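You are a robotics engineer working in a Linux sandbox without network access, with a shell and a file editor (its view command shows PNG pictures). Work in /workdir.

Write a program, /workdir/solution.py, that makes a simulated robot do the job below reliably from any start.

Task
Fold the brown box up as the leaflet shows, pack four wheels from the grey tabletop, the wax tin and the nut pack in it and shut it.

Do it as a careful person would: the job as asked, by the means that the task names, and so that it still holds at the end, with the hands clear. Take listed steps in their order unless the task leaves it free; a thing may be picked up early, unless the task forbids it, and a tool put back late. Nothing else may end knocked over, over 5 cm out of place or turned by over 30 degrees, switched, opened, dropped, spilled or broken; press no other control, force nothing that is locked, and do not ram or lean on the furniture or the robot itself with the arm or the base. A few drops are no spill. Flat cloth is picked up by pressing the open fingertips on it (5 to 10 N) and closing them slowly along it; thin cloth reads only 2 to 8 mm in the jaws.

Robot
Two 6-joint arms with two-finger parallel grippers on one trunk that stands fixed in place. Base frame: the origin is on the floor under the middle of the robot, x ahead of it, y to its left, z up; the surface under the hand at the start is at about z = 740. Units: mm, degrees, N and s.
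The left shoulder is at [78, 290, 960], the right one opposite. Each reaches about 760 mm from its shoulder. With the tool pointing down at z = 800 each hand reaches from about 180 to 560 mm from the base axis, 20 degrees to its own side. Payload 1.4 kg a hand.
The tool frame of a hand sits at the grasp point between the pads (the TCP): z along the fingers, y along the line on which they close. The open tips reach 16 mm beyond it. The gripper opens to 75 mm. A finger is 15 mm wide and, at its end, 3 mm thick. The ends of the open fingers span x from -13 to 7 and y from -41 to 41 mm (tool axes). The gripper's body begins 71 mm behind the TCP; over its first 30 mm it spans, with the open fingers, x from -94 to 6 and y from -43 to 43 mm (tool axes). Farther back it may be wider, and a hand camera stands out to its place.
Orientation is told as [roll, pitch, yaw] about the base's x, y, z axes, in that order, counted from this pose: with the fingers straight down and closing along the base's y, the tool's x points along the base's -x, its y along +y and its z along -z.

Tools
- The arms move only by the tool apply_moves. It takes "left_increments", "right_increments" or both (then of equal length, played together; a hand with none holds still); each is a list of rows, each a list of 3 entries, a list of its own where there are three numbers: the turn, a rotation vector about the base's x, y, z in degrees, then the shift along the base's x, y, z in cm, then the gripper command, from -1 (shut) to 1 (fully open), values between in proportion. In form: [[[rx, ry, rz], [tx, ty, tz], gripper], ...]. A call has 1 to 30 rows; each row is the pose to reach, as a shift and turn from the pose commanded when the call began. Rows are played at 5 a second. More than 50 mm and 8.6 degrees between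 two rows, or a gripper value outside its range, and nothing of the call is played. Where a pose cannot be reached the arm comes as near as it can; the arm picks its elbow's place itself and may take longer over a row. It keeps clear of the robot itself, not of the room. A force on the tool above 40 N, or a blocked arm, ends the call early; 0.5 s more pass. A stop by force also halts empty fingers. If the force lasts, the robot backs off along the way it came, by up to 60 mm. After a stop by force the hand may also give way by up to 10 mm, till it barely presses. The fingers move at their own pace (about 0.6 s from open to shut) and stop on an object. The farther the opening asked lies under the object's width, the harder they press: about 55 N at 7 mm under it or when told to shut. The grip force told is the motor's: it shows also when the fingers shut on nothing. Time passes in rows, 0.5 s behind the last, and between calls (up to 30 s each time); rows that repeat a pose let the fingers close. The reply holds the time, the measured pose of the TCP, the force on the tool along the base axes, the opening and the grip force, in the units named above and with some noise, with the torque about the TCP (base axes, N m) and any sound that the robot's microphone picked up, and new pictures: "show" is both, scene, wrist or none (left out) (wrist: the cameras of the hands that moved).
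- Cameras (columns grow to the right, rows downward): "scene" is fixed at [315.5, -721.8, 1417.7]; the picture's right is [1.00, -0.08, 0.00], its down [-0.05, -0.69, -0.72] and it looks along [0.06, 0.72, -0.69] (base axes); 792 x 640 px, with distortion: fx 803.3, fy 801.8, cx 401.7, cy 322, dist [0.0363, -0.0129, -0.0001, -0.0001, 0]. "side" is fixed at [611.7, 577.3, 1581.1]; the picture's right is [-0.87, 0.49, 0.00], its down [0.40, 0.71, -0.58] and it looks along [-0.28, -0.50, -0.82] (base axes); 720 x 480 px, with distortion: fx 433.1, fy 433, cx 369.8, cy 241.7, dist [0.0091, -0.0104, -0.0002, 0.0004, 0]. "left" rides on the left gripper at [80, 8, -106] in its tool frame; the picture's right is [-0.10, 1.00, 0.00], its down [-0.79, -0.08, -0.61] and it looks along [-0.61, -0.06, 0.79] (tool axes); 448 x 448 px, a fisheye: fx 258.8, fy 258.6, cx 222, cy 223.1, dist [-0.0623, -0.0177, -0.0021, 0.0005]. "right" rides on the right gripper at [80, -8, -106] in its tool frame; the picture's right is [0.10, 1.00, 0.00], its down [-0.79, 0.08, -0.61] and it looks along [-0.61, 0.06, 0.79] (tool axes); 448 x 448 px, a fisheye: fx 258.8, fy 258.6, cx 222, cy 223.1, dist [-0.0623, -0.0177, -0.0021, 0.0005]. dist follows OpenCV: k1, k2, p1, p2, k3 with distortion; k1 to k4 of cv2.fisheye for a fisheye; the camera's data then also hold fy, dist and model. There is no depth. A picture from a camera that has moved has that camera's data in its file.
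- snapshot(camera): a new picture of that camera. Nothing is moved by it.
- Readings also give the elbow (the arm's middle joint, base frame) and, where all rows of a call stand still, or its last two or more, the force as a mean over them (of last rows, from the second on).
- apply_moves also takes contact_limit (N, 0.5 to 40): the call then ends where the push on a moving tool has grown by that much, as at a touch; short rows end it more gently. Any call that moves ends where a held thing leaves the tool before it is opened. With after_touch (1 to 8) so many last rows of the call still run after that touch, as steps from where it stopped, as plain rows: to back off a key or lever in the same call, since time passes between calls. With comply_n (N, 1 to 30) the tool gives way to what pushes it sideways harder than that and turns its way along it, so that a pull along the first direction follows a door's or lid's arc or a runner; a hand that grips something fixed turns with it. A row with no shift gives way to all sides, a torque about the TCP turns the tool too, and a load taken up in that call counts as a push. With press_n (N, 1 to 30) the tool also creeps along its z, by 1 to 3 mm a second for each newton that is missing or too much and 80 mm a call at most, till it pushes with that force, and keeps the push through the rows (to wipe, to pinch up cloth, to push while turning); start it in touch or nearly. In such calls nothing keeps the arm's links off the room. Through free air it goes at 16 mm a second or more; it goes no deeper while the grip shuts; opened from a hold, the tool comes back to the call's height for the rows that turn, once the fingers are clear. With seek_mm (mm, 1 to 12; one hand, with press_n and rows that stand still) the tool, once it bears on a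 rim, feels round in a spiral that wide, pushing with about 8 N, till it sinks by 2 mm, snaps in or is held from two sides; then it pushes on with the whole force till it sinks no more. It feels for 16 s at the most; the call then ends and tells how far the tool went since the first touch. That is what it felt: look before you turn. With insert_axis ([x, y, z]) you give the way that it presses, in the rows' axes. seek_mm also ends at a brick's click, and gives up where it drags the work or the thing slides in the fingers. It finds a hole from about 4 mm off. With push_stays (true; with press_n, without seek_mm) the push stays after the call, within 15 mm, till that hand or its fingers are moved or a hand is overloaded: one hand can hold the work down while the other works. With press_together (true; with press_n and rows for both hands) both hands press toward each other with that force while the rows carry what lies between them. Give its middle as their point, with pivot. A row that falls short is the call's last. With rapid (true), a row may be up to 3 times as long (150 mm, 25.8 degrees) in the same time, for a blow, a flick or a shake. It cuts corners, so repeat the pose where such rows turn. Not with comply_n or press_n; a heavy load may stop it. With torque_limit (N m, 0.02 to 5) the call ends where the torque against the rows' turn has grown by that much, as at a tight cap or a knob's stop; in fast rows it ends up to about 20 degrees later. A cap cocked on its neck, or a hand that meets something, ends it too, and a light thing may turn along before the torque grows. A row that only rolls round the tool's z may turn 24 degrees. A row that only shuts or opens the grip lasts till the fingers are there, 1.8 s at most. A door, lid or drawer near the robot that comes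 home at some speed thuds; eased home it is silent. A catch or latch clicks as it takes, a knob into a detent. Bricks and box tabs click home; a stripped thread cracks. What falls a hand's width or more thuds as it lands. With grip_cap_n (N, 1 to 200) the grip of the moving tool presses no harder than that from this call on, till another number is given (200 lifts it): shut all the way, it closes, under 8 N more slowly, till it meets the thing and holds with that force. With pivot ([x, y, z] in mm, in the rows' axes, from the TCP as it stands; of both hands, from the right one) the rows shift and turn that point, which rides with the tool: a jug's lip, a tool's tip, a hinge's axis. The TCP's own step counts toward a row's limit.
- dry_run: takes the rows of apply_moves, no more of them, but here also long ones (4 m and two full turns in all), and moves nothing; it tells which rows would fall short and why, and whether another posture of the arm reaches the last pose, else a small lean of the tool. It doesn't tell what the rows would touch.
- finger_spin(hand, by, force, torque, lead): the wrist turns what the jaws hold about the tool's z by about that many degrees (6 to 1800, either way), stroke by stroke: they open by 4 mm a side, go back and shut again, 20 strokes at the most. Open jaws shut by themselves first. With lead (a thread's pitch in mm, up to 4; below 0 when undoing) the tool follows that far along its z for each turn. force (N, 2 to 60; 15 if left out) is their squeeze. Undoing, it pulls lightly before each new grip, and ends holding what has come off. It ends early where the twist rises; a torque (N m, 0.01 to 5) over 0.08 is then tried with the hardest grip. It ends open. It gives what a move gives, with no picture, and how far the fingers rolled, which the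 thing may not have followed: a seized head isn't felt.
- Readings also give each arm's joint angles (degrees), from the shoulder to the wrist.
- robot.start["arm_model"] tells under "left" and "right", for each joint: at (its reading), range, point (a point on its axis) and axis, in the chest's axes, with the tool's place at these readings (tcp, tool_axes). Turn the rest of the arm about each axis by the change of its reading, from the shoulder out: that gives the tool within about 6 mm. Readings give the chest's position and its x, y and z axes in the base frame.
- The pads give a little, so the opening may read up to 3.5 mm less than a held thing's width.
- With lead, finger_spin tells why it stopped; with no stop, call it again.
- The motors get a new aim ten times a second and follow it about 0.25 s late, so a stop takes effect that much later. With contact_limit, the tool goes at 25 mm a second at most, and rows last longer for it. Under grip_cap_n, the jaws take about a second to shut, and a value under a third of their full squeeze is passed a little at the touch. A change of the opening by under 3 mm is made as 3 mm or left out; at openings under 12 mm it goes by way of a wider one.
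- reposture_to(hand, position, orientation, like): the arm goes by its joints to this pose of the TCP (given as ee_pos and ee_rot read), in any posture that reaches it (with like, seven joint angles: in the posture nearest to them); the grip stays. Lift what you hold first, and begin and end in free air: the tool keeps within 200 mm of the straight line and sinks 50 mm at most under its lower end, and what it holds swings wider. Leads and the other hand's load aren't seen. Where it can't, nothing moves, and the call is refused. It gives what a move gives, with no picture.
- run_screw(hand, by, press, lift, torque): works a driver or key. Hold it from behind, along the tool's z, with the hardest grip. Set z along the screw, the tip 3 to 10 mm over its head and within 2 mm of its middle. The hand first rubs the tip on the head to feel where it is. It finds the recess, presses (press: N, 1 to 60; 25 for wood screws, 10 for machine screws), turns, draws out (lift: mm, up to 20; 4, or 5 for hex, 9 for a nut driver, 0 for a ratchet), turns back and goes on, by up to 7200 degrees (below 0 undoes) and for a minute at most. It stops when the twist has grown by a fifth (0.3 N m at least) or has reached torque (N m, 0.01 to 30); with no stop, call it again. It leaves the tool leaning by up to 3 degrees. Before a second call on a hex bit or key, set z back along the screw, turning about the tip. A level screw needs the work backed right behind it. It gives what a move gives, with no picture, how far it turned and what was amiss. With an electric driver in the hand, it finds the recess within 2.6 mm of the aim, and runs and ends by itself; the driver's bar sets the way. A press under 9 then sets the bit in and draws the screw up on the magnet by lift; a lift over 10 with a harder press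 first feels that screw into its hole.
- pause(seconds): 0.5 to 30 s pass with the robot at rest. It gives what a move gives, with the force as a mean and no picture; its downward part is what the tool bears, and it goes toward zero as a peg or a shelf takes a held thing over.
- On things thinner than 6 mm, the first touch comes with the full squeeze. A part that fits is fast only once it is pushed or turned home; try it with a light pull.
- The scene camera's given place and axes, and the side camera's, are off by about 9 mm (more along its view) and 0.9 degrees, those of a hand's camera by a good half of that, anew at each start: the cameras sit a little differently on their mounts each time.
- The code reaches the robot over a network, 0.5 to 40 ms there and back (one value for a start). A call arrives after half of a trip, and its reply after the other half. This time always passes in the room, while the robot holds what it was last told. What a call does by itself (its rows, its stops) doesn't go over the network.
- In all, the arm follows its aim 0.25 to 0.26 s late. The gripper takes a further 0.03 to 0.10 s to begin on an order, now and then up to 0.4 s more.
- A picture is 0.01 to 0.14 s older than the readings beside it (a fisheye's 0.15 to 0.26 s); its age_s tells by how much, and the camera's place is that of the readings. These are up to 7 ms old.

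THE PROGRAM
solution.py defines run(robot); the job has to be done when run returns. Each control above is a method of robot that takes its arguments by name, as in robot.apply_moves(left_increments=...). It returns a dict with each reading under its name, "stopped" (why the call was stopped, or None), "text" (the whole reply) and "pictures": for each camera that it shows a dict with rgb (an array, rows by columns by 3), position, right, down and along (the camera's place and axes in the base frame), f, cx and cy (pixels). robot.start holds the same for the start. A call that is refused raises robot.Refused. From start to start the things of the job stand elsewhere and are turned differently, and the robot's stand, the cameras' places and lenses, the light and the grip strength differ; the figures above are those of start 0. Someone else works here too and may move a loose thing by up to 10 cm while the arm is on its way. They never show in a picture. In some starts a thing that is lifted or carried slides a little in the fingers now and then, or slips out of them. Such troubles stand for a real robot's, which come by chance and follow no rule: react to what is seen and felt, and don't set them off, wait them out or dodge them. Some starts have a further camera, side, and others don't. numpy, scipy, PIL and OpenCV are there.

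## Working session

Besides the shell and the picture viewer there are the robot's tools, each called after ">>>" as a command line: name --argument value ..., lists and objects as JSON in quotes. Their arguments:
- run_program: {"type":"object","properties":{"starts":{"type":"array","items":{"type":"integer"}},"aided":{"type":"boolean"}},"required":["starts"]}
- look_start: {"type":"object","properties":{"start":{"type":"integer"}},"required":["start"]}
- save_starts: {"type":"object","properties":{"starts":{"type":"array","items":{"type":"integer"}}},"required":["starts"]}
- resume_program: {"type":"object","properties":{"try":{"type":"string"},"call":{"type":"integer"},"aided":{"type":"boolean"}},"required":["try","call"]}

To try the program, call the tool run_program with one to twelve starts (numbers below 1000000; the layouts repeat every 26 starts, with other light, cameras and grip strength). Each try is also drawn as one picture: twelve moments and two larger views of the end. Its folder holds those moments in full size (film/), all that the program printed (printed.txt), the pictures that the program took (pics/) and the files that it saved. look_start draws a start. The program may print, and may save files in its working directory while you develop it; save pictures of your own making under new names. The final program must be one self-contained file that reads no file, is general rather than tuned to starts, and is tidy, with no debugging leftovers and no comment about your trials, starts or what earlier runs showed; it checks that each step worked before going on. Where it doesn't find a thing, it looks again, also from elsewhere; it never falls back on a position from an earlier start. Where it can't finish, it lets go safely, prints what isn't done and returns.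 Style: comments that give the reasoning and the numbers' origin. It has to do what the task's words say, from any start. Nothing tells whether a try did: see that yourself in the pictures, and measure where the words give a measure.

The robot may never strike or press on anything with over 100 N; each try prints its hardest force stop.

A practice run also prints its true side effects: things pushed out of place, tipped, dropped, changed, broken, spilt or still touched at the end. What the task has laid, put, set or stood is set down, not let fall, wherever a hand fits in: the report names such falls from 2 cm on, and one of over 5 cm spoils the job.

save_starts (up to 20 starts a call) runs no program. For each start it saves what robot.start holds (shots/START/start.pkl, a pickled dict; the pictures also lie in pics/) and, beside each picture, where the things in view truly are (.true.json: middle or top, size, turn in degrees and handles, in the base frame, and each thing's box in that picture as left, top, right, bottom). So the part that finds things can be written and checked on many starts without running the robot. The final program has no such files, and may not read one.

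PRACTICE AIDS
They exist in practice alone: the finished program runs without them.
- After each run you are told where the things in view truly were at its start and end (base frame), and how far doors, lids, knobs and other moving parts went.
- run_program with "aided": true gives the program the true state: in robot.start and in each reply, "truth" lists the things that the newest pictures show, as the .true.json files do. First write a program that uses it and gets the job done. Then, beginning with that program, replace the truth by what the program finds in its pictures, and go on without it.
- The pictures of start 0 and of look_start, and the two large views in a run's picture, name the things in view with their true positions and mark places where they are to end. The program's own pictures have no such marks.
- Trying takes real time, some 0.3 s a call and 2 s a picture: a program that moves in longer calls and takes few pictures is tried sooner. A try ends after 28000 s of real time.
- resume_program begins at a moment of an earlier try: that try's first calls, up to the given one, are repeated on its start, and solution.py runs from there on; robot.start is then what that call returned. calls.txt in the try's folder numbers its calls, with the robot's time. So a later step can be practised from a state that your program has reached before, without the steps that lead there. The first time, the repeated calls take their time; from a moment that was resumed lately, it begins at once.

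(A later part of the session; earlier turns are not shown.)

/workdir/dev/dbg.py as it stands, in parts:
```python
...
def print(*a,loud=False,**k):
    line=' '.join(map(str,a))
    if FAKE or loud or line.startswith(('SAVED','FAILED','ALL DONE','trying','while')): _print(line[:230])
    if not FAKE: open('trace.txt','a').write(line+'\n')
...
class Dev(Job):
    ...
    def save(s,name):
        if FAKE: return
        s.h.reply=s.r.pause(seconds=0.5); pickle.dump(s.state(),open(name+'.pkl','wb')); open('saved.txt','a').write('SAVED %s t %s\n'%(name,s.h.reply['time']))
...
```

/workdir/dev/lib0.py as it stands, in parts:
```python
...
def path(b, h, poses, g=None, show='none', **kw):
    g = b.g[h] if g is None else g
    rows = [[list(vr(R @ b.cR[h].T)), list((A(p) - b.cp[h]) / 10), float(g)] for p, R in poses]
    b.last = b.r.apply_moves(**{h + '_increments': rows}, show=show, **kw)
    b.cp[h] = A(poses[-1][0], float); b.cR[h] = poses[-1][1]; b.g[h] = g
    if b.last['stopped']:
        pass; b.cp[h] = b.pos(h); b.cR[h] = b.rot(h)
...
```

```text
truly, at the start (base frame, mm): brown box middle [401.0, -60.0, 741.0], turned -107.0 degrees; wheel middle [578.0, 245.0, 754.0], turned -51.0 degrees; brown box inside top [403.0, -61.0, 743.0], turned -107.0 degrees; wheel middle [479.0, 235.0, 754.0], turned -101.0 degrees; wheel middle [563.0, 141.0, 754.0], turned -56.0 degrees; wheel middle [463.0, 153.0, 754.0], turned -89.0 degrees; wax tin middle [531.0, -391.0, 753.0], turned -110.0 degrees; nut pack middle [640.0, -337.0, 751.0], turned 19.0 degrees; brown box right side middle [361.0, -190.0, 741.0], turned to 0.0 degrees (shut 90.0, open 0.0); brown box right front ear middle [259.0, -158.0, 741.0], turned to -0.0 degrees (shut 90.0, open 0.0); brown box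 right back ear middle [462.0, -221.0, 741.0], turned to 0.0 degrees (shut 90.0, open 0.0); brown box front wall middle [300.0, -29.0, 741.0], turned to -0.0 degrees (shut 90.0, open 0.0); brown box wall top middle [273.0, -20.0, 741.0], turned to -0.0 degrees (shut 90.0, open 0.0); brown box back wall middle [503.0, -92.0, 741.0], turned to -0.0 degrees (shut 90.0, open 0.0); brown box inner wall middle [247.0, -12.0, 741.0], turned to -0.0 degrees (shut 90.0, open 0.0); brown box right lid wing middle [565.0, -243.0, 741.0], turned to 0.0 degrees (shut 90.0, open 0.0)
truly, at the end (base frame, mm): brown box middle [414.0, -38.0, 741.0], turned 153.0 degrees; brown box right side middle [315.0, 13.0, 766.0], turned to 89.7 degrees (shut 90.0, open 0.0); brown box right lid wing middle [317.0, 7.0, 770.0], turned to 90.2 degrees (shut 90.0, open 0.0); brown box wall top middle [450.0, 32.0, 791.0], turned to 85.3 degrees (shut 90.0, open 0.0); brown box front wall middle [451.0, 35.0, 766.0], turned to 89.4 degrees (shut 90.0, open 0.0); brown box inner wall middle [448.0, 29.0, 767.0], turned to 93.9 degrees (shut 90.0, open 0.0); brown box lid flap middle [446.0, 25.0, 767.0], turned to 85.9 degrees (shut 90.0, open 0.0); brown box lid middle [411.0, -44.0, 789.0], turned to 93.9 degrees (shut 90.0, open 0.0); brown box back wall middle [376.0, -111.0, 766.0], turned to 87.5 degrees (shut 90.0, open 0.0); brown box left back ear middle [453.0, -146.0, 766.0], turned to 89.4 degrees (shut 90.0, open 0.0); brown box left lid wing middle [507.0, -91.0, 770.0], turned to 90.1 degrees (shut 90.0, open 0.0); brown box left side middle [513.0, -89.0, 766.0], turned to 89.7 degrees (shut 90.0, open 0.0)
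truly, parts that move: brown box right side turns from 90 (shut) to 0 (open) degrees: 0 at the start, 0 to 140.9 on the way, 89.7 at the end; brown box right front ear turns from 90 (shut) to 0 (open) degrees: -0 at the start, -10.2 to 155.1 on the way, 89.6 at the end; brown box right back ear turns from 90 (shut) to 0 (open) degrees: 0 at the start, -12.5 to 164.2 on the way, 89.4 at the end; brown box front wall turns from 90 (shut) to 0 (open) degrees: -0 at the start, -0 to 91.4 on the way, 89.4 at the end; brown box wall top turns from 90 (shut) to 0 (open) degrees: -0 at the start, -0 to 92.9 on the way, 85.3 at the end; brown box back wall turns from 90 (shut) to 0 (open) degrees: -0 at the start, -0.7 to 87.7 on the way, 87.5 at the end; brown box inner wall turns from 90 (shut) to 0 (open) degrees: -0 at the start, -0 to 111 on the way, 93.9 at the end; brown box right lid wing turns from 90 (shut) to 0 (open) degrees: 0 at the start, 0 to 155 on the way, 90.2 at the end
Done: the box is folded, packed and shut.

start 120: the program ran to its end; ended at 1383 s after 615 calls; force stops 0; side effects: none; picture: runs/064_start120/film.png
truly, at the start (base frame, mm): brown box middle [301.0, -27.0, 741.0], turned -107.0 degrees; wheel middle [356.0, 201.0, 754.0], turned -101.0 degrees; brown box inside top [303.0, -27.0, 743.0], turned -107.0 degrees; wheel middle [463.0, 333.0, 754.0], turned -37.0 degrees; wheel middle [458.0, 186.0, 754.0], turned -50.0 degrees; wheel middle [347.0, 301.0, 754.0], turned -54.0 degrees; wax tin middle [410.0, -340.0, 753.0], turned -79.0 degrees; nut pack middle [493.0, -322.0, 751.0], turned -51.0 degrees; brown box right side middle [262.0, -157.0, 741.0], turned to 0.0 degrees (shut 90.0, open 0.0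); brown box right back ear middle [364.0, -187.0, 741.0], turned to 0.0 degrees (shut 90.0, open 0.0); brown box left side middle [340.0, 104.0, 741.0], turned to 0.0 degrees (shut 90.0, open 0.0); brown box left front ear middle [237.0, 134.0, 741.0], turned to -0.0 degrees (shut 90.0, open 0.0); brown box back wall middle [403.0, -57.0, 741.0], turned to -0.0 degrees (shut 90.0, open 0.0); brown box right front ear middle [159.0, -127.0, 741.0], turned to -0.0 degrees (shut 90.0, open 0.0); brown box left back ear middle [441.0, 73.0, 741.0], turned to 0.0 degrees (shut 90.0, open 0.0); brown box front wall middle [199.0, 3.0, 741.0], turned to -0.0 degrees (shut 90.0, open 0.0)
truly, at the end (base frame, mm): brown box middle [432.0, -27.0, 741.0], turned 154.0 degrees; brown box right side middle [331.0, 21.0, 766.0], turned to 89.7 degrees (shut 90.0, open 0.0); brown box right lid wing middle [334.0, 15.0, 770.0], turned to 90.8 degrees (shut 90.0, open 0.0); brown box wall top middle [466.0, 44.0, 791.0], turned to 86.2 degrees (shut 90.0, open 0.0); brown box front wall middle [467.0, 47.0, 766.0], turned to 89.4 degrees (shut 90.0, open 0.0); brown box inner wall middle [464.0, 40.0, 767.0], turned to 92.9 degrees (shut 90.0, open 0.0); brown box lid flap middle [462.0, 36.0, 768.0], turned to 86.5 degrees (shut 90.0, open 0.0); brown box lid middle [429.0, -33.0, 789.0], turned to 93.2 degrees (shut 90.0, open 0.0); brown box back wall middle [396.0, -102.0, 766.0], turned to 87.6 degrees (shut 90.0, open 0.0); brown box left side middle [532.0, -75.0, 766.0], turned to 89.7 degrees (shut 90.0, open 0.0); leaflet middle [695.0, 375.0, 873.0], turned -77.0 degrees
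truly, parts that move: brown box right side turns from 90 (shut) to 0 (open) degrees: 0 at the start, 0 to 141.2 on the way, 89.7 at the end; brown box right back ear turns from 90 (shut) to 0 (open) degrees: 0 at the start, -13 to 161.1 on the way, 90.7 at the end; brown box left side turns from 90 (shut) to 0 (open) degrees: 0 at the start, 0 to 139.4 on the way, 89.7 at the end; brown box left front ear turns from 90 (shut) to 0 (open) degrees: -0 at the start, -7.2 to 155.7 on the way, 89.6 at the end; brown box back wall turns from 90 (shut) to 0 (open) degrees: -0 at the start, -0.6 to 89.3 on the way, 87.6 at the end; brown box right front ear turns from 90 (shut) to 0 (open) degrees: -0 at the start, -10.9 to 158.2 on the way, 89.6 at the end; brown box left back ear turns from 90 (shut) to 0 (open) degrees: 0 at the start, -7.4 to 160.5 on the way, 90.6 at the end; brown box front wall turns from 90 (shut) to 0 (open) degrees: -0 at the start, -0 to 91.4 on the way, 89.4 at the end
Done: the box is folded, packed and shut.

start 121: the program ran to its end; ended at 1439 s after 654 calls; force stops 0; side effects: none; picture: runs/064_start121/film.png
truly, at the start (base frame, mm): brown box middle [313.0, -52.0, 741.0], turned -94.0 degrees; wheel middle [466.0, 158.0, 754.0], turned -65.0 degrees; brown box inside top [314.0, -52.0, 743.0], turned -94.0 degrees; wheel middle [347.0, 165.0, 754.0], turned -89.0 degrees; wheel middle [471.0, 325.0, 754.0], turned -57.0 degrees; wheel middle [368.0, 261.0, 754.0], turned -99.0 degrees; wax tin middle [321.0, -308.0, 753.0], turned 71.0 degrees; nut pack middle [429.0, -270.0, 751.0], turned 140.0 degrees; brown box right side middle [304.0, -188.0, 741.0], turned to 0.0 degrees (shut 90.0, open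 0.0); brown box left side middle [321.0, 84.0, 741.0], turned to 0.0 degrees (shut 90.0, open 0.0); brown box right front ear middle [197.0, -181.0, 741.0], turned to -0.0 degrees (shut 90.0, open 0.0); brown box right back ear middle [410.0, -195.0, 741.0], turned to 0.0 degrees (shut 90.0, open 0.0); brown box front wall middle [207.0, -46.0, 741.0], turned to -0.0 degrees (shut 90.0, open 0.0); brown box back wall middle [419.0, -59.0, 741.0], turned to -0.0 degrees (shut 90.0, open 0.0); brown box left back ear middle [427.0, 77.0, 741.0], turned to 0.0 degrees (shut 90.0, open 0.0); brown box wall top middle [179.0, -44.0, 741.0], turned to -0.0 degrees (shut 90.0, open 0.0)
truly, at the end (base frame, mm): brown box right side middle [323.0, 20.0, 766.0], turned to 89.7 degrees (shut 90.0, open 0.0); brown box right lid wing middle [326.0, 14.0, 769.0], turned to 90.7 degrees (shut 90.0, open 0.0); brown box wall top middle [458.0, 44.0, 791.0], turned to 87.1 degrees (shut 90.0, open 0.0); brown box front wall middle [459.0, 47.0, 766.0], turned to 89.4 degrees (shut 90.0, open 0.0); brown box inner wall middle [456.0, 41.0, 767.0], turned to 92.0 degrees (shut 90.0, open 0.0); brown box lid flap middle [454.0, 36.0, 765.0], turned to 85.4 degrees (shut 90.0, open 0.0); brown box lid middle [421.0, -34.0, 788.0], turned to 94.3 degrees (shut 90.0, open 0.0); brown box back wall middle [389.0, -102.0, 766.0], turned to 87.6 degrees (shut 90.0, open 0.0); leaflet middle [648.0, 350.0, 873.0], turned -92.0 degrees; brown box left side middle [526.0, -74.0, 766.0], turned to 89.7 degrees (shut 90.0, open 0.0)
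truly, parts that move: brown box right side turns from 90 (shut) to 0 (open) degrees: 0 at the start, 0 to 141.1 on the way, 89.7 at the end; brown box left side turns from 90 (shut) to 0 (open) degrees: 0 at the start, 0 to 138.8 on the way, 89.7 at the end; brown box right front ear turns from 90 (shut) to 0 (open) degrees: -0 at the start, -10.6 to 156.1 on the way, 89.6 at the end; brown box right back ear turns from 90 (shut) to 0 (open) degrees: 0 at the start, -12.9 to 161.1 on the way, 93.5 at the end; brown box front wall turns from 90 (shut) to 0 (open) degrees: -0 at the start, -0 to 91.3 on the way, 89.4 at the end; brown box back wall turns from 90 (shut) to 0 (open) degrees: -0 at the start, -1.6 to 87.8 on the way, 87.6 at the end; brown box left back ear turns from 90 (shut) to 0 (open) degrees: 0 at the start, -6.7 to 160.9 on the way, 90.1 at the end; brown box wall top turns from 90 (shut) to 0 (open) degrees: -0 at the start, -0 to 96.3 on the way, 87.1 at the end
trying again, since the left hand does not hold the front wall
Done: the box is folded, packed and shut.

start 123: the program ran to its end; ended at 1305 s after 583 calls; force stops 0; side effects: none; picture: runs/064_start123/film.png
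truly, at the start (base frame, mm): brown box middle [355.0, 39.0, 741.0], turned -84.0 degrees; wheel middle [410.0, 240.0, 754.0], turned -90.0 degrees; brown box inside top [357.0, 40.0, 743.0], turned -84.0 degrees; wheel middle [515.0, 245.0, 754.0], turned -56.0 degrees; wheel middle [451.0, 399.0, 754.0], turned -44.0 degrees; wheel middle [323.0, 308.0, 754.0], turned -81.0 degrees; wax tin middle [368.0, -288.0, 753.0], turned 16.0 degrees; nut pack middle [428.0, -179.0, 751.0], turned 158.0 degrees; brown box right front ear middle [263.0, -108.0, 741.0], turned to -0.0 degrees (shut 90.0, open 0.0); brown box left side middle [340.0, 175.0, 741.0], turned to 0.0 degrees (shut 90.0, open 0.0); brown box front wall middle [249.0, 28.0, 741.0], turned to -0.0 degrees (shut 90.0, open 0.0); brown box wall top middle [222.0, 25.0, 741.0], turned to -0.0 degrees (shut 90.0, open 0.0); brown box right side middle [370.0, -96.0, 741.0], turned to 0.0 degrees (shut 90.0, open 0.0); brown box left front ear middle [233.0, 163.0, 741.0], turned to -0.0 degrees (shut 90.0, open 0.0); brown box inner wall middle [194.0, 22.0, 741.0], turned to -0.0 degrees (shut 90.0, open 0.0); brown box left back ear middle [445.0, 186.0, 741.0], turned to 0.0 degrees (shut 90.0, open 0.0)
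truly, at the end (base frame, mm): brown box right side middle [335.0, 20.0, 766.0], turned to 89.7 degrees (shut 90.0, open 0.0); brown box right lid wing middle [338.0, 14.0, 768.0], turned to 91.1 degrees (shut 90.0, open 0.0); brown box wall top middle [470.0, 44.0, 791.0], turned to 84.9 degrees (shut 90.0, open 0.0); brown box front wall middle [471.0, 47.0, 766.0], turned to 89.4 degrees (shut 90.0, open 0.0); brown box inner wall middle [468.0, 41.0, 767.0], turned to 94.2 degrees (shut 90.0, open 0.0); brown box lid flap middle [466.0, 37.0, 764.0], turned to 85.2 degrees (shut 90.0, open 0.0); brown box lid middle [433.0, -33.0, 787.0], turned to 94.6 degrees (shut 90.0, open 0.0); brown box back wall middle [401.0, -102.0, 766.0], turned to 87.8 degrees (shut 90.0, open 0.0); brown box left back ear middle [480.0, -133.0, 766.0], turned to 91.8 degrees (shut 90.0, open 0.0); brown box left lid wing middle [531.0, -77.0, 768.0], turned to 89.9 degrees (shut 90.0, open 0.0); brown box left side middle [537.0, -74.0, 766.0], turned to 89.7 degrees (shut 90.0, open 0.0)
truly, parts that move: brown box right front ear turns from 90 (shut) to 0 (open) degrees: -0 at the start, -8.8 to 157.7 on the way, 89.6 at the end; brown box left side turns from 90 (shut) to 0 (open) degrees: 0 at the start, 0 to 138.7 on the way, 89.7 at the end; brown box front wall turns from 90 (shut) to 0 (open) degrees: -0 at the start, -0 to 91.4 on the way, 89.4 at the end; brown box wall top turns from 90 (shut) to 0 (open) degrees: -0 at the start, -0 to 92.3 on the way, 84.9 at the end; brown box right side turns from 90 (shut) to 0 (open) degrees: 0 at the start, 0 to 140.2 on the way, 89.7 at the end; brown box left front ear turns from 90 (shut) to 0 (open) degrees: -0 at the start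, -6.3 to 157.2 on the way, 89.6 at the end; brown box inner wall turns from 90 (shut) to 0 (open) degrees: -0 at the start, -0 to 112.3 on the way, 94.2 at the end; brown box left back ear turns from 90 (shut) to 0 (open) degrees: 0 at the start, -6.4 to 161.4 on the way, 91.8 at the end
Done: the box is folded, packed and shut.

start 125: the program ran to its end; ended at 1354 s after 607 calls; force stops 0; side effects: none; picture: runs/064_start125/film.png
truly, at the start (base frame, mm): brown box middle [349.0, -30.0, 741.0], turned -107.0 degrees; wheel middle [311.0, 316.0, 754.0], turned -52.0 degrees; brown box inside top [351.0, -31.0, 743.0], turned -107.0 degrees; wheel middle [325.0, 192.0, 754.0], turned -105.0 degrees; wheel middle [415.0, 195.0, 754.0], turned -56.0 degrees; wheel middle [410.0, 334.0, 754.0], turned -71.0 degrees; wax tin middle [259.0, -272.0, 753.0], turned -85.0 degrees; nut pack middle [457.0, -285.0, 751.0], turned -147.0 degrees; brown box right side middle [309.0, -160.0, 741.0], turned to 0.0 degrees (shut 90.0, open 0.0); brown box left front ear middle [288.0, 132.0, 741.0], turned to -0.0 degrees (shut 90.0, open 0.0); brown box left side middle [390.0, 99.0, 741.0], turned to 0.0 degrees (shut 90.0, open 0.0); brown box right front ear middle [206.0, -128.0, 741.0], turned to -0.0 degrees (shut 90.0, open 0.0); brown box right back ear middle [409.0, -192.0, 741.0], turned to 0.0 degrees (shut 90.0, open 0.0); brown box front wall middle [248.0, 2.0, 741.0], turned to -0.0 degrees (shut 90.0, open 0.0); brown box back wall middle [451.0, -62.0, 741.0], turned to -0.0 degrees (shut 90.0, open 0.0); brown box wall top middle [221.0, 10.0, 741.0], turned to -0.0 degrees (shut 90.0, open 0.0)
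truly, at the end (base frame, mm): brown box right side middle [314.0, 28.0, 766.0], turned to 89.7 degrees (shut 90.0, open 0.0); brown box right lid wing middle [317.0, 22.0, 768.0], turned to 90.8 degrees (shut 90.0, open 0.0); brown box wall top middle [449.0, 53.0, 790.0], turned to 91.1 degrees (shut 90.0, open 0.0); brown box front wall middle [450.0, 56.0, 766.0], turned to 89.4 degrees (shut 90.0, open 0.0); brown box inner wall middle [447.0, 50.0, 766.0], turned to 88.0 degrees (shut 90.0, open 0.0); brown box lid flap middle [445.0, 45.0, 764.0], turned to 84.9 degrees (shut 90.0, open 0.0); brown box lid middle [413.0, -25.0, 787.0], turned to 94.8 degrees (shut 90.0, open 0.0); brown box back wall middle [382.0, -94.0, 766.0], turned to 87.7 degrees (shut 90.0, open 0.0); brown box left back ear middle [460.0, -124.0, 766.0], turned to 90.4 degrees (shut 90.0, open 0.0); leaflet middle [632.0, 355.0, 873.0], turned -83.0 degrees; brown box left lid wing middle [511.0, -67.0, 768.0], turned to 90.1 degrees (shut 90.0, open 0.0); brown box left side middle [517.0, -65.0, 766.0], turned to 89.7 degrees (shut 90.0, open 0.0)
truly, parts that move: brown box right side turns from 90 (shut) to 0 (open) degrees: 0 at the start, 0 to 140.4 on the way, 89.7 at the end; brown box left front ear turns from 90 (shut) to 0 (open) degrees: -0 at the start, -4 to 156.5 on the way, 89.6 at the end; brown box left side turns from 90 (shut) to 0 (open) degrees: 0 at the start, 0 to 137.3 on the way, 89.7 at the end; brown box right front ear turns from 90 (shut) to 0 (open) degrees: -0 at the start, -9.3 to 157 on the way, 89.6 at the end; brown box right back ear turns from 90 (shut) to 0 (open) degrees: 0 at the start, -11.4 to 161.6 on the way, 93.4 at the end; brown box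 front wall turns from 90 (shut) to 0 (open) degrees: -0 at the start, -0 to 91.4 on the way, 89.4 at the end; brown box back wall turns from 90 (shut) to 0 (open) degrees: -0 at the start, -1.8 to 87.8 on the way, 87.7 at the end; brown box wall top turns from 90 (shut) to 0 (open) degrees: -0 at the start, -0 to 93.9 on the way, 91.1 at the end
Done: the box is folded, packed and shut.

start 126: the program ran to its end; ended at 1388 s after 628 calls; force stops 0; side effects: none; picture: runs/064_start126/film.png
truly, at the start (base frame, mm): brown box middle [453.0, -149.0, 741.0], turned -103.0 degrees; wheel middle [530.0, 73.0, 754.0], turned -78.0 degrees; brown box inside top [455.0, -150.0, 743.0], turned -103.0 degrees; wheel middle [442.0, 207.0, 754.0], turned -79.0 degrees; wheel middle [530.0, 217.0, 754.0], turned -47.0 degrees; wheel middle [358.0, 82.0, 754.0], turned -89.0 degrees; wax tin middle [348.0, -372.0, 753.0], turned -42.0 degrees; nut pack middle [426.0, -410.0, 751.0], turned 62.0 degrees; brown box right front ear middle [318.0, -258.0, 741.0], turned to -0.0 degrees (shut 90.0, open 0.0); brown box front wall middle [349.0, -125.0, 741.0], turned to -0.0 degrees (shut 90.0, open 0.0); brown box wall top middle [322.0, -119.0, 741.0], turned to -0.0 degrees (shut 90.0, open 0.0); brown box right side middle [422.0, -282.0, 741.0], turned to 0.0 degrees (shut 90.0, open 0.0); brown box inner wall middle [296.0, -113.0, 741.0], turned to -0.0 degrees (shut 90.0, open 0.0); brown box right back ear middle [526.0, -305.0, 741.0], turned to 0.0 degrees (shut 90.0, open 0.0); brown box back wall middle [557.0, -173.0, 741.0], turned to -0.0 degrees (shut 90.0, open 0.0); brown box left front ear middle [379.0, 7.0, 741.0], turned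 to -0.0 degrees (shut 90.0, open 0.0)
truly, at the end (base frame, mm): brown box right side middle [335.0, 23.0, 766.0], turned to 89.7 degrees (shut 90.0, open 0.0); brown box right lid wing middle [337.0, 17.0, 768.0], turned to 90.5 degrees (shut 90.0, open 0.0); brown box wall top middle [470.0, 46.0, 791.0], turned to 85.3 degrees (shut 90.0, open 0.0); brown box front wall middle [471.0, 49.0, 766.0], turned to 89.4 degrees (shut 90.0, open 0.0); brown box inner wall middle [468.0, 42.0, 767.0], turned to 93.9 degrees (shut 90.0, open 0.0); brown box lid flap middle [466.0, 38.0, 764.0], turned to 85.2 degrees (shut 90.0, open 0.0); brown box lid middle [433.0, -31.0, 787.0], turned to 94.6 degrees (shut 90.0, open 0.0); brown box back wall middle [400.0, -99.0, 766.0], turned to 87.7 degrees (shut 90.0, open 0.0); brown box left back ear middle [478.0, -132.0, 766.0], turned to 90.9 degrees (shut 90.0, open 0.0); brown box left lid wing middle [530.0, -75.0, 768.0], turned to 90.0 degrees (shut 90.0, open 0.0); brown box left side middle [536.0, -73.0, 766.0], turned to 89.7 degrees (shut 90.0, open 0.0); leaflet middle [703.0, 297.0, 873.0], turned -88.0 degrees
truly, parts that move: brown box right front ear turns from 90 (shut) to 0 (open) degrees: -0 at the start, -12.3 to 157.7 on the way, 89.6 at the end; brown box front wall turns from 90 (shut) to 0 (open) degrees: -0 at the start, -0 to 91.3 on the way, 89.4 at the end; brown box wall top turns from 90 (shut) to 0 (open) degrees: -0 at the start, -0 to 91.5 on the way, 85.3 at the end; brown box right side turns from 90 (shut) to 0 (open) degrees: 0 at the start, 0 to 141.8 on the way, 89.7 at the end; brown box inner wall turns from 90 (shut) to 0 (open) degrees: -0 at the start, -0 to 111 on the way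, 93.9 at the end; brown box right back ear turns from 90 (shut) to 0 (open) degrees: 0 at the start, -14.4 to 162.6 on the way, 90.9 at the end; brown box back wall turns from 90 (shut) to 0 (open) degrees: -0 at the start, -1.5 to 87.8 on the way, 87.7 at the end; brown box left front ear turns from 90 (shut) to 0 (open) degrees: -0 at the start, -5.9 to 156.6 on the way, 89.6 at the end
trying again, since the wheel is not between the jaws
Done: the box is folded, packed and shut.
```

```bash
cd /workdir; ls; ls runs | tail -20; ls runs/064_start104; ls runs/064_start104/pics | tail -60; cat dev/mont.py
```

```text
__pycache__
dev
mk.sh
mkfinal.sh
pics
runs
shots
solution.py
src
start0
063_start55
063_start57
063_start60
063_start62
063_start63
063_start64
063_start67
063_start72
064_start104
064_start106
064_start108
064_start110
064_start111
064_start113
064_start117
064_start120
064_start121
064_start123
064_start125
064_start126
calls.txt
film
film.png
pics
printed.txt
solution.py
567_left.json
567_left.png
568_left.json
568_left.png
569_left.json
569_left.png
574_left.json
574_left.png
580_scene.json
580_scene.png
581_side.json
581_side.png
582_left.json
582_left.png
584_right.json
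584_right.png
586_right.json
586_right.png
587_right.json
587_right.png
592_right.json
592_right.png
598_scene.json
598_scene.png
599_side.json
599_side.png
600_left.json
600_left.png
602_right.json
602_right.png
604_right.json
604_right.png
605_right.json
605_right.png
610_right.json
610_right.png
616_scene.json
616_scene.png
617_side.json
617_side.png
618_left.json
618_left.png
620_right.json
620_right.png
630_scene.json
630_scene.png
631_side.json
631_side.png
632_left.json
632_left.png
634_right.json
634_right.png
660_scene.json
660_scene.png
661_side.json
661_side.png
662_left.json
662_left.png
664_right.json
664_right.png
import sys,glob,os
from PIL import Image, ImageDraw
# mont.py run cols scale item[:crop] ...
run=sorted(glob.glob('runs/%s*'%sys.argv[1]))[-1]; cols=int(sys.argv[2]); w=int(sys.argv[3])
ims=[]
crop=None
for it in sys.argv[4:]:
    if it.startswith('c='):
        crop=tuple(map(int,it[2:].split(','))) if len(it)>2 else None; continue
    fs=sorted(glob.glob(run+'/pics/'+it+'.png') or glob.glob(run+'/'+it+'.png'))
    for f in fs:
        im=Image.open(f).convert('RGB')
        if crop: im=im.crop(crop)
        im=im.resize((w,int(im.height*w/im.width)),Image.LANCZOS)
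        ImageDraw.Draw(im).text((3,3),os.path.basename(f)[:-4],fill=(255,255,0)); ims.append(im)
h=max(i.height for i in ims); rows=(len(ims)+cols-1)//cols
W=Image.new('RGB',(cols*w,rows*h))
for i,im in enumerate(ims): W.paste(im,(i%cols*w,i//cols*h))
W.save('dev/v.png'); print(W.size)
```

```bash
cd /workdir; cat src/*.py | cmp - solution.py && echo same; wc -l solution.py; cat runs/064_start121/printed.txt | head -60
```

```text
same
1963 solution.py
trying again, since the left hand does not hold the front wall
Done: the box is folded, packed and shut.
```

```bash
cd /workdir; cat src/g_job.py; cat src/e_pack.py
```

```text
# ---------------------------------------------------------------- the job

class Job(Folder, Packer):
    def fold(self, step, least):
        """A step that is to leave these creases folded by at least so much."""
        self.attempt(step, lambda: all(self.angle(name) >= angle for name, angle in least.items()), tuple(least))

    def bring(self, pose):
        self.attempt(lambda: self.move_box(pose), lambda: self.is_near(pose))

    def fold_and_lock_front_wall(self):
        """Pictures show whether the wall is rolled over; only their click tells that the tabs are in their slots."""
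        self.attempt(self.fold_front_wall, lambda: self.hands.clicks and self.is_rolled(), FRONT_CREASES)
        self.assume_front_wall_rolled()

    def is_shut(self):
        """Within 7 degrees of level, the lid's flap is two thirds of the way down behind the front wall."""
        return self.angle("back wall") + self.angle("lid") > 173

    def plan(self):
        """The steps in the leaflet's order. Each least angle lies some 10 degrees under what the card keeps of a good fold."""
        yield "find the flat box", self.survey
        yield "make room for folding", self.clear_table
        # The back ear is measured along with the right side, since a second try starts from it.
        yield "fold the right side up", partial(self.fold, self.fold_right_side, {"right side": 72, "right back ear": -20})
        yield "fold the left side up", partial(self.fold, self.fold_left_side, {"left side": 72})
        for side in ("right", "left"):
            yield f"fold the {side} front ear in", partial(self.fold, partial(self.fold_ear, side, "front"), {side + " front ear": 80})
        yield "fold and lock the front wall", self.fold_and_lock_front_wall
        for side in ("right", "left"):
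            yield f"fold the {side} back ear in", partial(self.fold, partial(self.fold_ear, side, "back"), {side + " back ear": 80})
        yield "raise the back wall and the lid", partial(self.fold, self.raise_lid, {"back wall": 22})
        for side in ("right", "left"):
            yield f"fold the {side} wing", partial(self.fold, partial(self.fold_wing, side), {side + " lid wing": 75})
        yield "fold the lid's flap", partial(self.fold, self.fold_flap, {"lid flap": 55})
        yield "turn the box for packing", partial(self.bring, PACKING_PLACE)
        yield "pack the wheels, the wax tin and the nut pack", self.pack
        yield "turn the box for shutting", partial(self.bring, SHUTTING_PLACE)
        yield "shut the lid", partial(self.attempt, self.shut_lid, self.is_shut, LID_CREASES)


def run(robot):
    job = Job(robot)
    plan = list(job.plan())
    for number, (name, step) in enumerate(plan):
        try:
            step()
        except Exception as trouble:        # whatever the cause, the hands must not stay on the work
            print(f"Could not {name}: {trouble}.")
            print("Not done: " + "; ".join(name for name, _ in plan[number:]) + ".")
            job.let_go()
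            return
    print("Done: the box is folded, packed and shut.")


# ---------------------------------------------------------------- moving the wheels, the tin and the pack

HOVER = 70 * Z          # a thing lifted so far clears the walls by 20 mm
GRIP_LEAN = 20          # a finger has one straight and one 45 degree edge; leant so, it is narrow both ways
PARKING_LEANS = (GRIP_LEAN, 32, 42, -8)     # more for a thing far off, less for one by the robot's base
# Places beside the room that the box sweeps while it is folded, and within easy reach.
PARKING = {"left": [(x, y) for x in range(290, 451, 20) for y in range(240, 401, 20) if x + y / 4 <= 510],
           "right": [(x, y) for x in range(335, 436, 20) for y in range(-490, -409, 20)]}
# In the box (inside: x -73.5 to 77, y +-110): the wings need 6 mm along the sides, the flap 4 mm along the front
# wall, and a finger 15 mm beside each thing. Name, x, y and the hand's yaw.
PACKING = [("wheel", 38, -58, 0), ("wheel", -28, -58, 0), ("wheel", 38, 58, 0), ("wheel", -28, 58, 0),
           ("wax tin", -25, 0, 90), ("nut pack", 38, 0, 90)]


def gripping(place, yaw, lean, opening):
    """The fingers' ends 9 mm above the underside of a thing that stands there."""
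    rot = leaning(yaw, lean)
    return Aim(place, rot, opening, TIP - 9 * rot[2])


def in_the_way(thing):
    """Whether it lies in the room that the box and the hands sweep at the places where it is folded."""
    x, y, _ = thing.place
    return y < 225 if KINDS[thing.name].hand == "left" else y > np.interp(x, [400, 480], [-380, -420])


class Packer(Worker):
    """Finds the loose things, moves them aside, and later into the box."""

    def __init__(self, robot):
        super().__init__(robot)
        self.tried_grips = []       # a grip that failed is not chosen again while there is another
        self.carried = {}           # for a hand that carries a thing, the grip with which it took it
        self.laid = []              # the places in the box where a thing was set down; one that fell there is laid anew

    def is_inside(self, thing):
        return (np.abs(self.in_box(thing.place)[:2]) < [HALF_X, HALF_Y]).all()

    def sight(self, views, base=TABLE):
        return [thing for view in views for name in KINDS for thing in find_things(view, name, base)]

    def search(self, hand, enough):
        """Look over that hand's side of the table, from one place after another, till enough is seen."""
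        s, things = SIGN[hand], []
        for x, y in ((400, 250 * s - 50), (300, 300 * s - 50), (520, 200 * s - 50), (380, -30), (400, 420 * s)):
            things += self.sight([self.look_at(hand, A([x, y, TABLE]), 220)])
            if not enough(merged(things)):
                things += self.sight(self.hands.look(self.fixed_cameras))
            if enough(merged(things)):
                return merged(things)
        raise Unfinished(f"not all things for the {hand} hand were found")

    def obstacles(self, things, but):
        """Points on the box and on all things but that one."""
        rims = [thing.rim() for thing in things if np.linalg.norm(thing.place - but.place) > 25]
        return np.vstack([rim_points(self.belief.frames()), *rims])

    def plan_grip(self, thing, things, leans, lengthwise=False):
        """The tightness, yaw, lean and opening of the roomiest grip on a thing."""
        hand, (length, width, _) = KINDS[thing.name].hand, KINDS[thing.name].size
        natural, obstacles = heading(hand, thing.place), self.obstacles(things, thing)
        yaws = np.arange(0, 360, 10) if length == width else thing.yaw + 90 + np.arange(0, 360, 180 if lengthwise else 90)
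        opening = length + 12 if self.is_inside(thing) else 75      # there is little room in the box

        def cost(yaw, lean):
            grip = gripping(thing.place, yaw, lean, opening)
            tight = max(self.tightness(hand, grip, obstacles, 10), self.tightness(hand, grip.but(HOVER)))
            failed = sum(np.linalg.norm(old.place - grip.place) < 15 and np.linalg.norm(turn_vector(old.rot @ grip.rot.T)) < 16
                         for old in self.tried_grips)
            return tight + 8 * failed + (1 - cos(yaw - natural)) + abs(lean - GRIP_LEAN) / 10

        return min((cost(yaw, lean), yaw, lean, opening) for yaw in yaws for lean in leans)

    def pick(self, thing, things, leans, lengthwise=False):
        """Hover over a thing, look again and take it. Returns the hand's lean, and its yaw less the thing's."""
        hand, size = KINDS[thing.name].hand, KINDS[thing.name].size
        for _ in range(3):
            _, yaw, lean, opening = self.plan_grip(thing, things, leans, lengthwise)
            seen = self.sight([self.look_from(hand, gripping(thing.place, yaw, lean, opening).but(HOVER), height=100)], thing.place[2])
            near = [other for other in seen if other.name == thing.name and np.linalg.norm(other.place - thing.place) < 40]
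            if not near:
                raise Unfinished(f"the {thing.name} is no longer where it was seen")
            expected, thing, things = thing, merged(near)[0], merged(seen + things)
            swing = 0 if size[0] == size[1] else (thing.yaw - expected.yaw + 90) % 180 - 90
            if np.linalg.norm(thing.place - expected.place) < 15 and abs(swing) < 15 and thing.doubt < 5:
                break       # it was seen well, and the grip that was planned still suits it
        grip = gripping(thing.place, yaw + swing, lean, opening)
        self.tried_grips.append(grip)
        self.go(hand, grip.but(35 * Z), speed=100)
        self.go(hand, grip, speed=30, rest=1)
        if self.miss(hand)[2] < -5:
            raise Unfinished(f"a finger landed on something beside the {thing.name}")
        self.go(hand, grip.but(opening=0), grip_cap_n=25, rest=5)       # many times the weight, yet easy on tin and pack
        if not size[1] - 7 < self.opening(hand) < size[0] + 3:          # the pads give by up to 3.5 mm, and so may the thing
            raise Unfinished(f"the {thing.name} is not between the jaws")
        self.carried[hand] = grip.but(opening=0)
        self.go(hand, grip.but(HOVER, opening=0), speed=100)
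        if self.opening(hand) < size[1] - 7:
            raise Unfinished(f"the {thing.name} slipped out of the jaws")
        self.tried_grips.pop()
        return lean, yaw + swing - thing.yaw

    def set_down(self, hand, aim):
        """Lower what the hand holds till it stands, and leave it."""
        self.go(hand, aim.but(HOVER), aim.but(35 * Z), speed=100)
        self.go(hand, aim.but(-2 * Z), speed=30, rest=1)        # 2 mm is how well the hand's height is known
        free = aim.but(place=self.hands.place(hand, aim.point), opening=self.opening(hand) + 10)
        self.go(hand, free, rest=2)
        del self.carried[hand]
        self.go(hand, free.but(HOVER), speed=100)

    def let_go(self):
        """What a hand still carries goes back where it came from."""
        for hand, grip in list(self.carried.items()):
            try:
                if self.opening(hand) > 15:
                    self.travel(hand, grip.but(HOVER), height=100)
                    self.set_down(hand, grip)
            except Unfinished as trouble:
                print(f"while the {hand} hand put its load back, {trouble}")
        self.carried = {}
        super().let_go()

    def park(self, thing, things):
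        """Move a thing to the nearest free place at the side. The pack is left lengthwise between the jaws of an unturned hand."""
        hand, (length, width, _) = KINDS[thing.name].hand, KINDS[thing.name].size
        others = A([other.place for other in things if other is not thing] + [np.zeros(3)])
        places = np.insert(A(PARKING[hand], float), 2, TABLE, axis=1)
        crowding = np.maximum(90 - cdist(places, others).min(1), 0)     # at 90 mm, open jaws fit between two wheels
        place = places[np.argmin(np.linalg.norm(places - thing.place, axis=1) + 20 * crowding)]
        lean, twist = self.pick(thing, things, PARKING_LEANS)
        best = heading(hand, place) + (0 if length == width or abs(sin(twist)) > 0.7 else 90)
        aims = [gripping(place, best + more, lean, 75) for more in sorted(range(-120, 121, 15), key=abs)]
        aim = min(aims, key=lambda aim: self.tightness(hand, aim, self.obstacles(things, thing), 10)).but(opening=0)
        self.travel(hand, aim.but(HOVER), height=100)
        self.set_down(hand, aim)

    def clear_table(self):
        """Put the things aside that lie where the box is folded, or so far off that the hand must lean to reach them."""
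        for hand in SIGN:
            counts = {name: kind.count for name, kind in KINDS.items() if kind.hand == hand}
            for _ in range(12):
                things = self.search(hand, lambda seen: sum(thing.name in counts for thing in seen) == sum(counts.values()))
                awkward = [thing for thing in things if thing.name in counts
                           and (in_the_way(thing) or self.plan_grip(thing, [], [GRIP_LEAN], True)[0] > 10)]
                if not awkward:
                    break
                try:
                    self.park(min(awkward, key=lambda thing: self.plan_grip(thing, things, PARKING_LEANS)[0]), things)
                except Unfinished as trouble:
                    self.recover(trouble)
            else:
                raise Unfinished("the table could not be cleared for folding")
            self.go_home(hand)

    def contents(self):
        """What lies in the box. Only the hands' cameras look steeply enough over its walls."""
        views = [view for view in self.observe(SIGN) if view.name in SIGN]
        return merged([thing for thing in self.sight(views, TABLE + CARD) if self.is_inside(thing) and thing.doubt < 8])

    def fills(self, thing, place):
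        """Whether it lies at that place, and at least 3 mm clear of where the lid's flap and wings come down."""
        rim = self.in_box(thing.rim())
        return (thing.name == place[0] and np.linalg.norm(self.in_box(thing.place)[:2] - place[1:3]) < 14
                and rim[:, 0].min() > -67 and np.abs(rim[:, 1]).max() < 101)

    def put_in(self, thing, things, place):
        """Carry a thing to above its place, find the box anew from there, and set it down."""
        hand, (name, x, y, yaw) = KINDS[thing.name].hand, place
        self.pick(thing, things, [GRIP_LEAN], True)
        aim = gripping(self.at((x, y, CARD), DOWN, 0).place, self.belief.x[YAW] + yaw, GRIP_LEAN, 0)
        view = self.look_from(hand, aim.but(HOVER), height=100)
        self.belief.box_may_have_moved(2, 0.5)
        self.belief.track([view])
        # The thing may have slid in the fingers: aim with its middle as the camera sees it now.
        expected, point = self.hands.place(hand, aim.point), aim.point
        for held in find_things(view, name, expected[2]):
            if held.doubt < 4 and np.linalg.norm(held.place - expected) < 20:
                point = aim.point + (held.place - expected) @ aim.rot
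        self.set_down(hand, aim.but(place=self.at((x, y, CARD), DOWN, 0).place, point=point))
        self.laid.append(place)

    def pack_next(self, inside, free):
        """First put right what lies astray in the box, else fetch the thing for the first free place."""
        for thing in inside:
            places = [place for place in free if place[0] == thing.name]
            if places and not any(self.fills(thing, place) for place in self.laid):
                self.put_in(thing, inside, min(places, key=lambda place: np.linalg.norm(self.in_box(thing.place)[:2] - place[1:3])))
                return
        name = free[0][0]

        def loose(things):
            return [thing for thing in things if thing.name == name and not self.is_inside(thing)]

        def tightness(thing):
            return self.plan_grip(thing, things, [GRIP_LEAN], True)[0]

        things = self.search(KINDS[name].hand, loose)
        thing = min(loose(things), key=tightness)
        if tightness(thing) > 40:       # it can't be taken there with the grip that the box asks for
            self.park(thing, things)
        else:
            self.put_in(thing, things, free[0])

    def pack(self):
        """One thing after another, till a look into the box shows all six in their places."""
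        for _ in range(16):
            inside = self.contents()
            self.laid = [place for place in self.laid if any(self.fills(thing, place) for thing in inside)]
            free = [place for place in PACKING if place not in self.laid]
            if not free:
                return
            try:
                self.pack_next(inside, free)
                for hand in SIGN:
                    self.go_home(hand)
            except Unfinished as trouble:
                self.recover(trouble)
        raise Unfinished("still to be packed: " + ", ".join(place[0] for place in free))
```

```bash
cd /workdir; tail -150 runs/064_start104/calls.txt | cut -c1-150
```

```text
468 1032.0 s apply_moves
469 1033.3 s apply_moves
470 1036.2 s apply_moves
471 1037.6 s apply_moves
472 1039.7 s apply_moves
473 1041.2 s apply_moves
474 1042.5 s apply_moves
475 1046.0 s apply_moves
476 1046.0 s snapshot
477 1046.0 s snapshot
478 1048.8 s apply_moves
479 1051.1 s apply_moves
480 1054.9 s apply_moves
481 1058.2 s apply_moves
482 1061.8 s apply_moves
483 1064.9 s apply_moves
484 1066.1 s apply_moves
485 1068.0 s apply_moves
486 1071.2 s apply_moves
487 1072.5 s apply_moves
488 1076.0 s apply_moves
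489 1077.4 s apply_moves
490 1079.5 s apply_moves
491 1081.0 s apply_moves
492 1082.3 s apply_moves
493 1085.1 s apply_moves
494 1085.1 s snapshot
495 1085.1 s snapshot
496 1087.9 s apply_moves
497 1090.2 s apply_moves
498 1094.0 s apply_moves
499 1097.3 s apply_moves
500 1100.9 s apply_moves
501 1104.1 s apply_moves
502 1106.8 s apply_moves
503 1108.0 s apply_moves
504 1109.9 s apply_moves
505 1113.0 s apply_moves
506 1114.3 s apply_moves
507 1118.1 s apply_moves
508 1119.4 s apply_moves
509 1121.5 s apply_moves
510 1123.0 s apply_moves
511 1124.3 s apply_moves
512 1127.1 s apply_moves
513 1127.1 s snapshot
514 1127.1 s snapshot
515 1129.9 s apply_moves
516 1132.2 s apply_moves
517 1136.0 s apply_moves
518 1139.3 s apply_moves
519 1142.8 s apply_moves
520 1147.1 s apply_moves
521 1149.2 s apply_moves
522 1150.5 s apply_moves
523 1152.4 s apply_moves
524 1155.3 s apply_moves
525 1156.6 s apply_moves
526 1160.7 s apply_moves
527 1162.1 s apply_moves
528 1164.2 s apply_moves
529 1165.7 s apply_moves
530 1167.0 s apply_moves
531 1170.7 s apply_moves
532 1170.7 s snapshot
533 1170.7 s snapshot
534 1173.5 s apply_moves
535 1175.8 s apply_moves
536 1179.6 s apply_moves
537 1182.9 s apply_moves
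538 1186.4 s apply_moves
539 1189.5 s apply_moves
540 1190.8 s apply_moves
541 1192.7 s apply_moves
542 1196.2 s apply_moves
543 1197.5 s apply_moves
544 1202.3 s apply_moves
545 1203.7 s apply_moves
546 1205.8 s apply_moves
547 1207.3 s apply_moves
548 1208.6 s apply_moves
549 1212.3 s apply_moves
550 1212.3 s snapshot
551 1212.4 s snapshot
552 1215.2 s apply_moves
553 1217.5 s apply_moves
554 1221.3 s apply_moves
555 1224.6 s apply_moves
556 1228.2 s apply_moves
557 1231.5 s apply_moves
558 1232.8 s apply_moves
559 1234.8 s apply_moves
560 1237.9 s apply_moves
561 1239.2 s apply_moves
562 1243.5 s apply_moves
563 1245.0 s apply_moves
564 1247.1 s apply_moves
565 1248.6 s apply_moves
566 1249.9 s apply_moves
567 1253.8 s apply_moves
568 1253.8 s snapshot
569 1253.8 s snapshot
570 1256.6 s apply_moves
571 1258.9 s apply_moves
572 1262.7 s apply_moves
573 1266.0 s apply_moves
574 1271.5 s apply_moves
575 1272.8 s apply_moves
576 1276.7 s apply_moves
577 1277.4 s apply_moves
578 1281.4 s apply_moves
579 1283.5 s apply_moves
580 1284.8 s apply_moves
581 1287.7 s apply_moves
582 1287.7 s snapshot
583 1287.8 s snapshot
584 1290.3 s apply_moves
585 1292.7 s apply_moves
586 1296.2 s apply_moves
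587 1299.6 s apply_moves
588 1304.0 s apply_moves
589 1305.3 s apply_moves
590 1306.6 s apply_moves
591 1310.7 s apply_moves
592 1313.8 s apply_moves
593 1314.8 s apply_moves
594 1315.7 s apply_moves
595 1316.6 s apply_moves
596 1317.3 s apply_moves
597 1318.0 s apply_moves
598 1318.7 s apply_moves
599 1321.2 s apply_moves
600 1322.1 s apply_moves
601 1322.9 s apply_moves
602 1323.7 s apply_moves
603 1324.4 s apply_moves
604 1325.1 s apply_moves
605 1327.0 s apply_moves
606 1328.3 s apply_moves
607 1329.4 s apply_moves
608 1332.3 s apply_moves
609 1338.3 s apply_moves
610 1340.0 s apply_moves
611 1342.7 s apply_moves
612 1342.7 s snapshot
613 1342.8 s snapshot
614 1345.1 s apply_moves
615 1347.1 s apply_moves
616 1350.4 s apply_moves
617 1353.3 s apply_moves
```

```bash
cd /workdir; ls runs/064_start104/pics | grep png | tail -70 | tr '\n' ' '; echo; tail -40 runs/064_start104/calls.txt | tr '\n' ';'; ls runs/064_start104/film
```

```text
460_side.png 461_left.png 463_right.png 470_scene.png 471_side.png 472_right.png 486_scene.png 487_side.png 488_left.png 490_right.png 500_scene.png 501_side.png 502_left.png 504_right.png 506_scene.png 507_side.png 508_left.png 510_right.png 512_left.png 513_left.png 518_left.png 524_scene.png 525_side.png 526_left.png 528_right.png 530_left.png 531_left.png 536_left.png 542_scene.png 543_side.png 544_left.png 546_right.png 548_left.png 549_left.png 550_left.png 555_left.png 561_scene.png 562_side.png 563_left.png 565_right.png 567_left.png 568_left.png 569_left.png 574_left.png 580_scene.png 581_side.png 582_left.png 584_right.png 586_right.png 587_right.png 592_right.png 598_scene.png 599_side.png 600_left.png 602_right.png 604_right.png 605_right.png 610_right.png 616_scene.png 617_side.png 618_left.png 620_right.png 630_scene.png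 631_side.png 632_left.png 634_right.png 660_scene.png 661_side.png 662_left.png 664_right.png 
578 1281.4 s apply_moves;579 1283.5 s apply_moves;580 1284.8 s apply_moves;581 1287.7 s apply_moves;582 1287.7 s snapshot;583 1287.8 s snapshot;584 1290.3 s apply_moves;585 1292.7 s apply_moves;586 1296.2 s apply_moves;587 1299.6 s apply_moves;588 1304.0 s apply_moves;589 1305.3 s apply_moves;590 1306.6 s apply_moves;591 1310.7 s apply_moves;592 1313.8 s apply_moves;593 1314.8 s apply_moves;594 1315.7 s apply_moves;595 1316.6 s apply_moves;596 1317.3 s apply_moves;597 1318.0 s apply_moves;598 1318.7 s apply_moves;599 1321.2 s apply_moves;600 1322.1 s apply_moves;601 1322.9 s apply_moves;602 1323.7 s apply_moves;603 1324.4 s apply_moves;604 1325.1 s apply_moves;605 1327.0 s apply_moves;606 1328.3 s apply_moves;607 1329.4 s apply_moves;608 1332.3 s apply_moves;609 1338.3 s apply_moves;610 1340.0 s apply_moves;611 1342.7 s apply_moves;612 1342.7 s snapshot;613 1342.8 s snapshot;614 1345.1 s apply_moves;615 1347.1 s apply_moves;616 1350.4 s apply_moves;617 1353.3 s apply_moves;00_0s.png
01_71s.png
02_185s.png
03_305s.png
04_459s.png
05_572s.png
06_744s.png
07_897s.png
08_993s.png
09_1085s.png
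10_1254s.png
11_1353s.png
```

```bash
cd /workdir; cat > dev/verify.py <<'EOF'
import sys,glob,os
from PIL import Image, ImageDraw
run,cam,k,w,cols=sys.argv[1],sys.argv[2],int(sys.argv[3]),int(sys.argv[4]),int(sys.argv[5])
ims=[]
for d in sorted(glob.glob('runs/%s_*'%run)):
    f=sorted(glob.glob(d+'/pics/*_%s.png'%cam),key=lambda p:int(os.path.basename(p).split('_')[0]))[-k]
    im=Image.open(f).convert('RGB')
    if len(sys.argv)>6: im=im.crop(tuple(map(int,sys.argv[6].split(','))))
    im=im.resize((w,int(im.height*w/im.width)),Image.LANCZOS)
    ImageDraw.Draw(im).text((3,3),d.split('_')[1]+' '+os.path.basename(f)[:-4],fill=(255,255,0)); ims.append(im)
h=max(i.height for i in ims); rows=(len(ims)+cols-1)//cols
W=Image.new('RGB',(cols*w,rows*h))
for i,im in enumerate(ims): W.paste(im,(i%cols*w,i//cols*h))
W.save('dev/v_%s_%d.png'%(cam,k)); print(W.size)
EOF
python3 dev/verify.py 064 left 3 400 4; python3 dev/verify.py 064 left 2 400 4; python3 dev/verify.py 064 scene 1 400 4
```

```text
(1600, 1200)
(1600, 1200)
(1600, 969)
```

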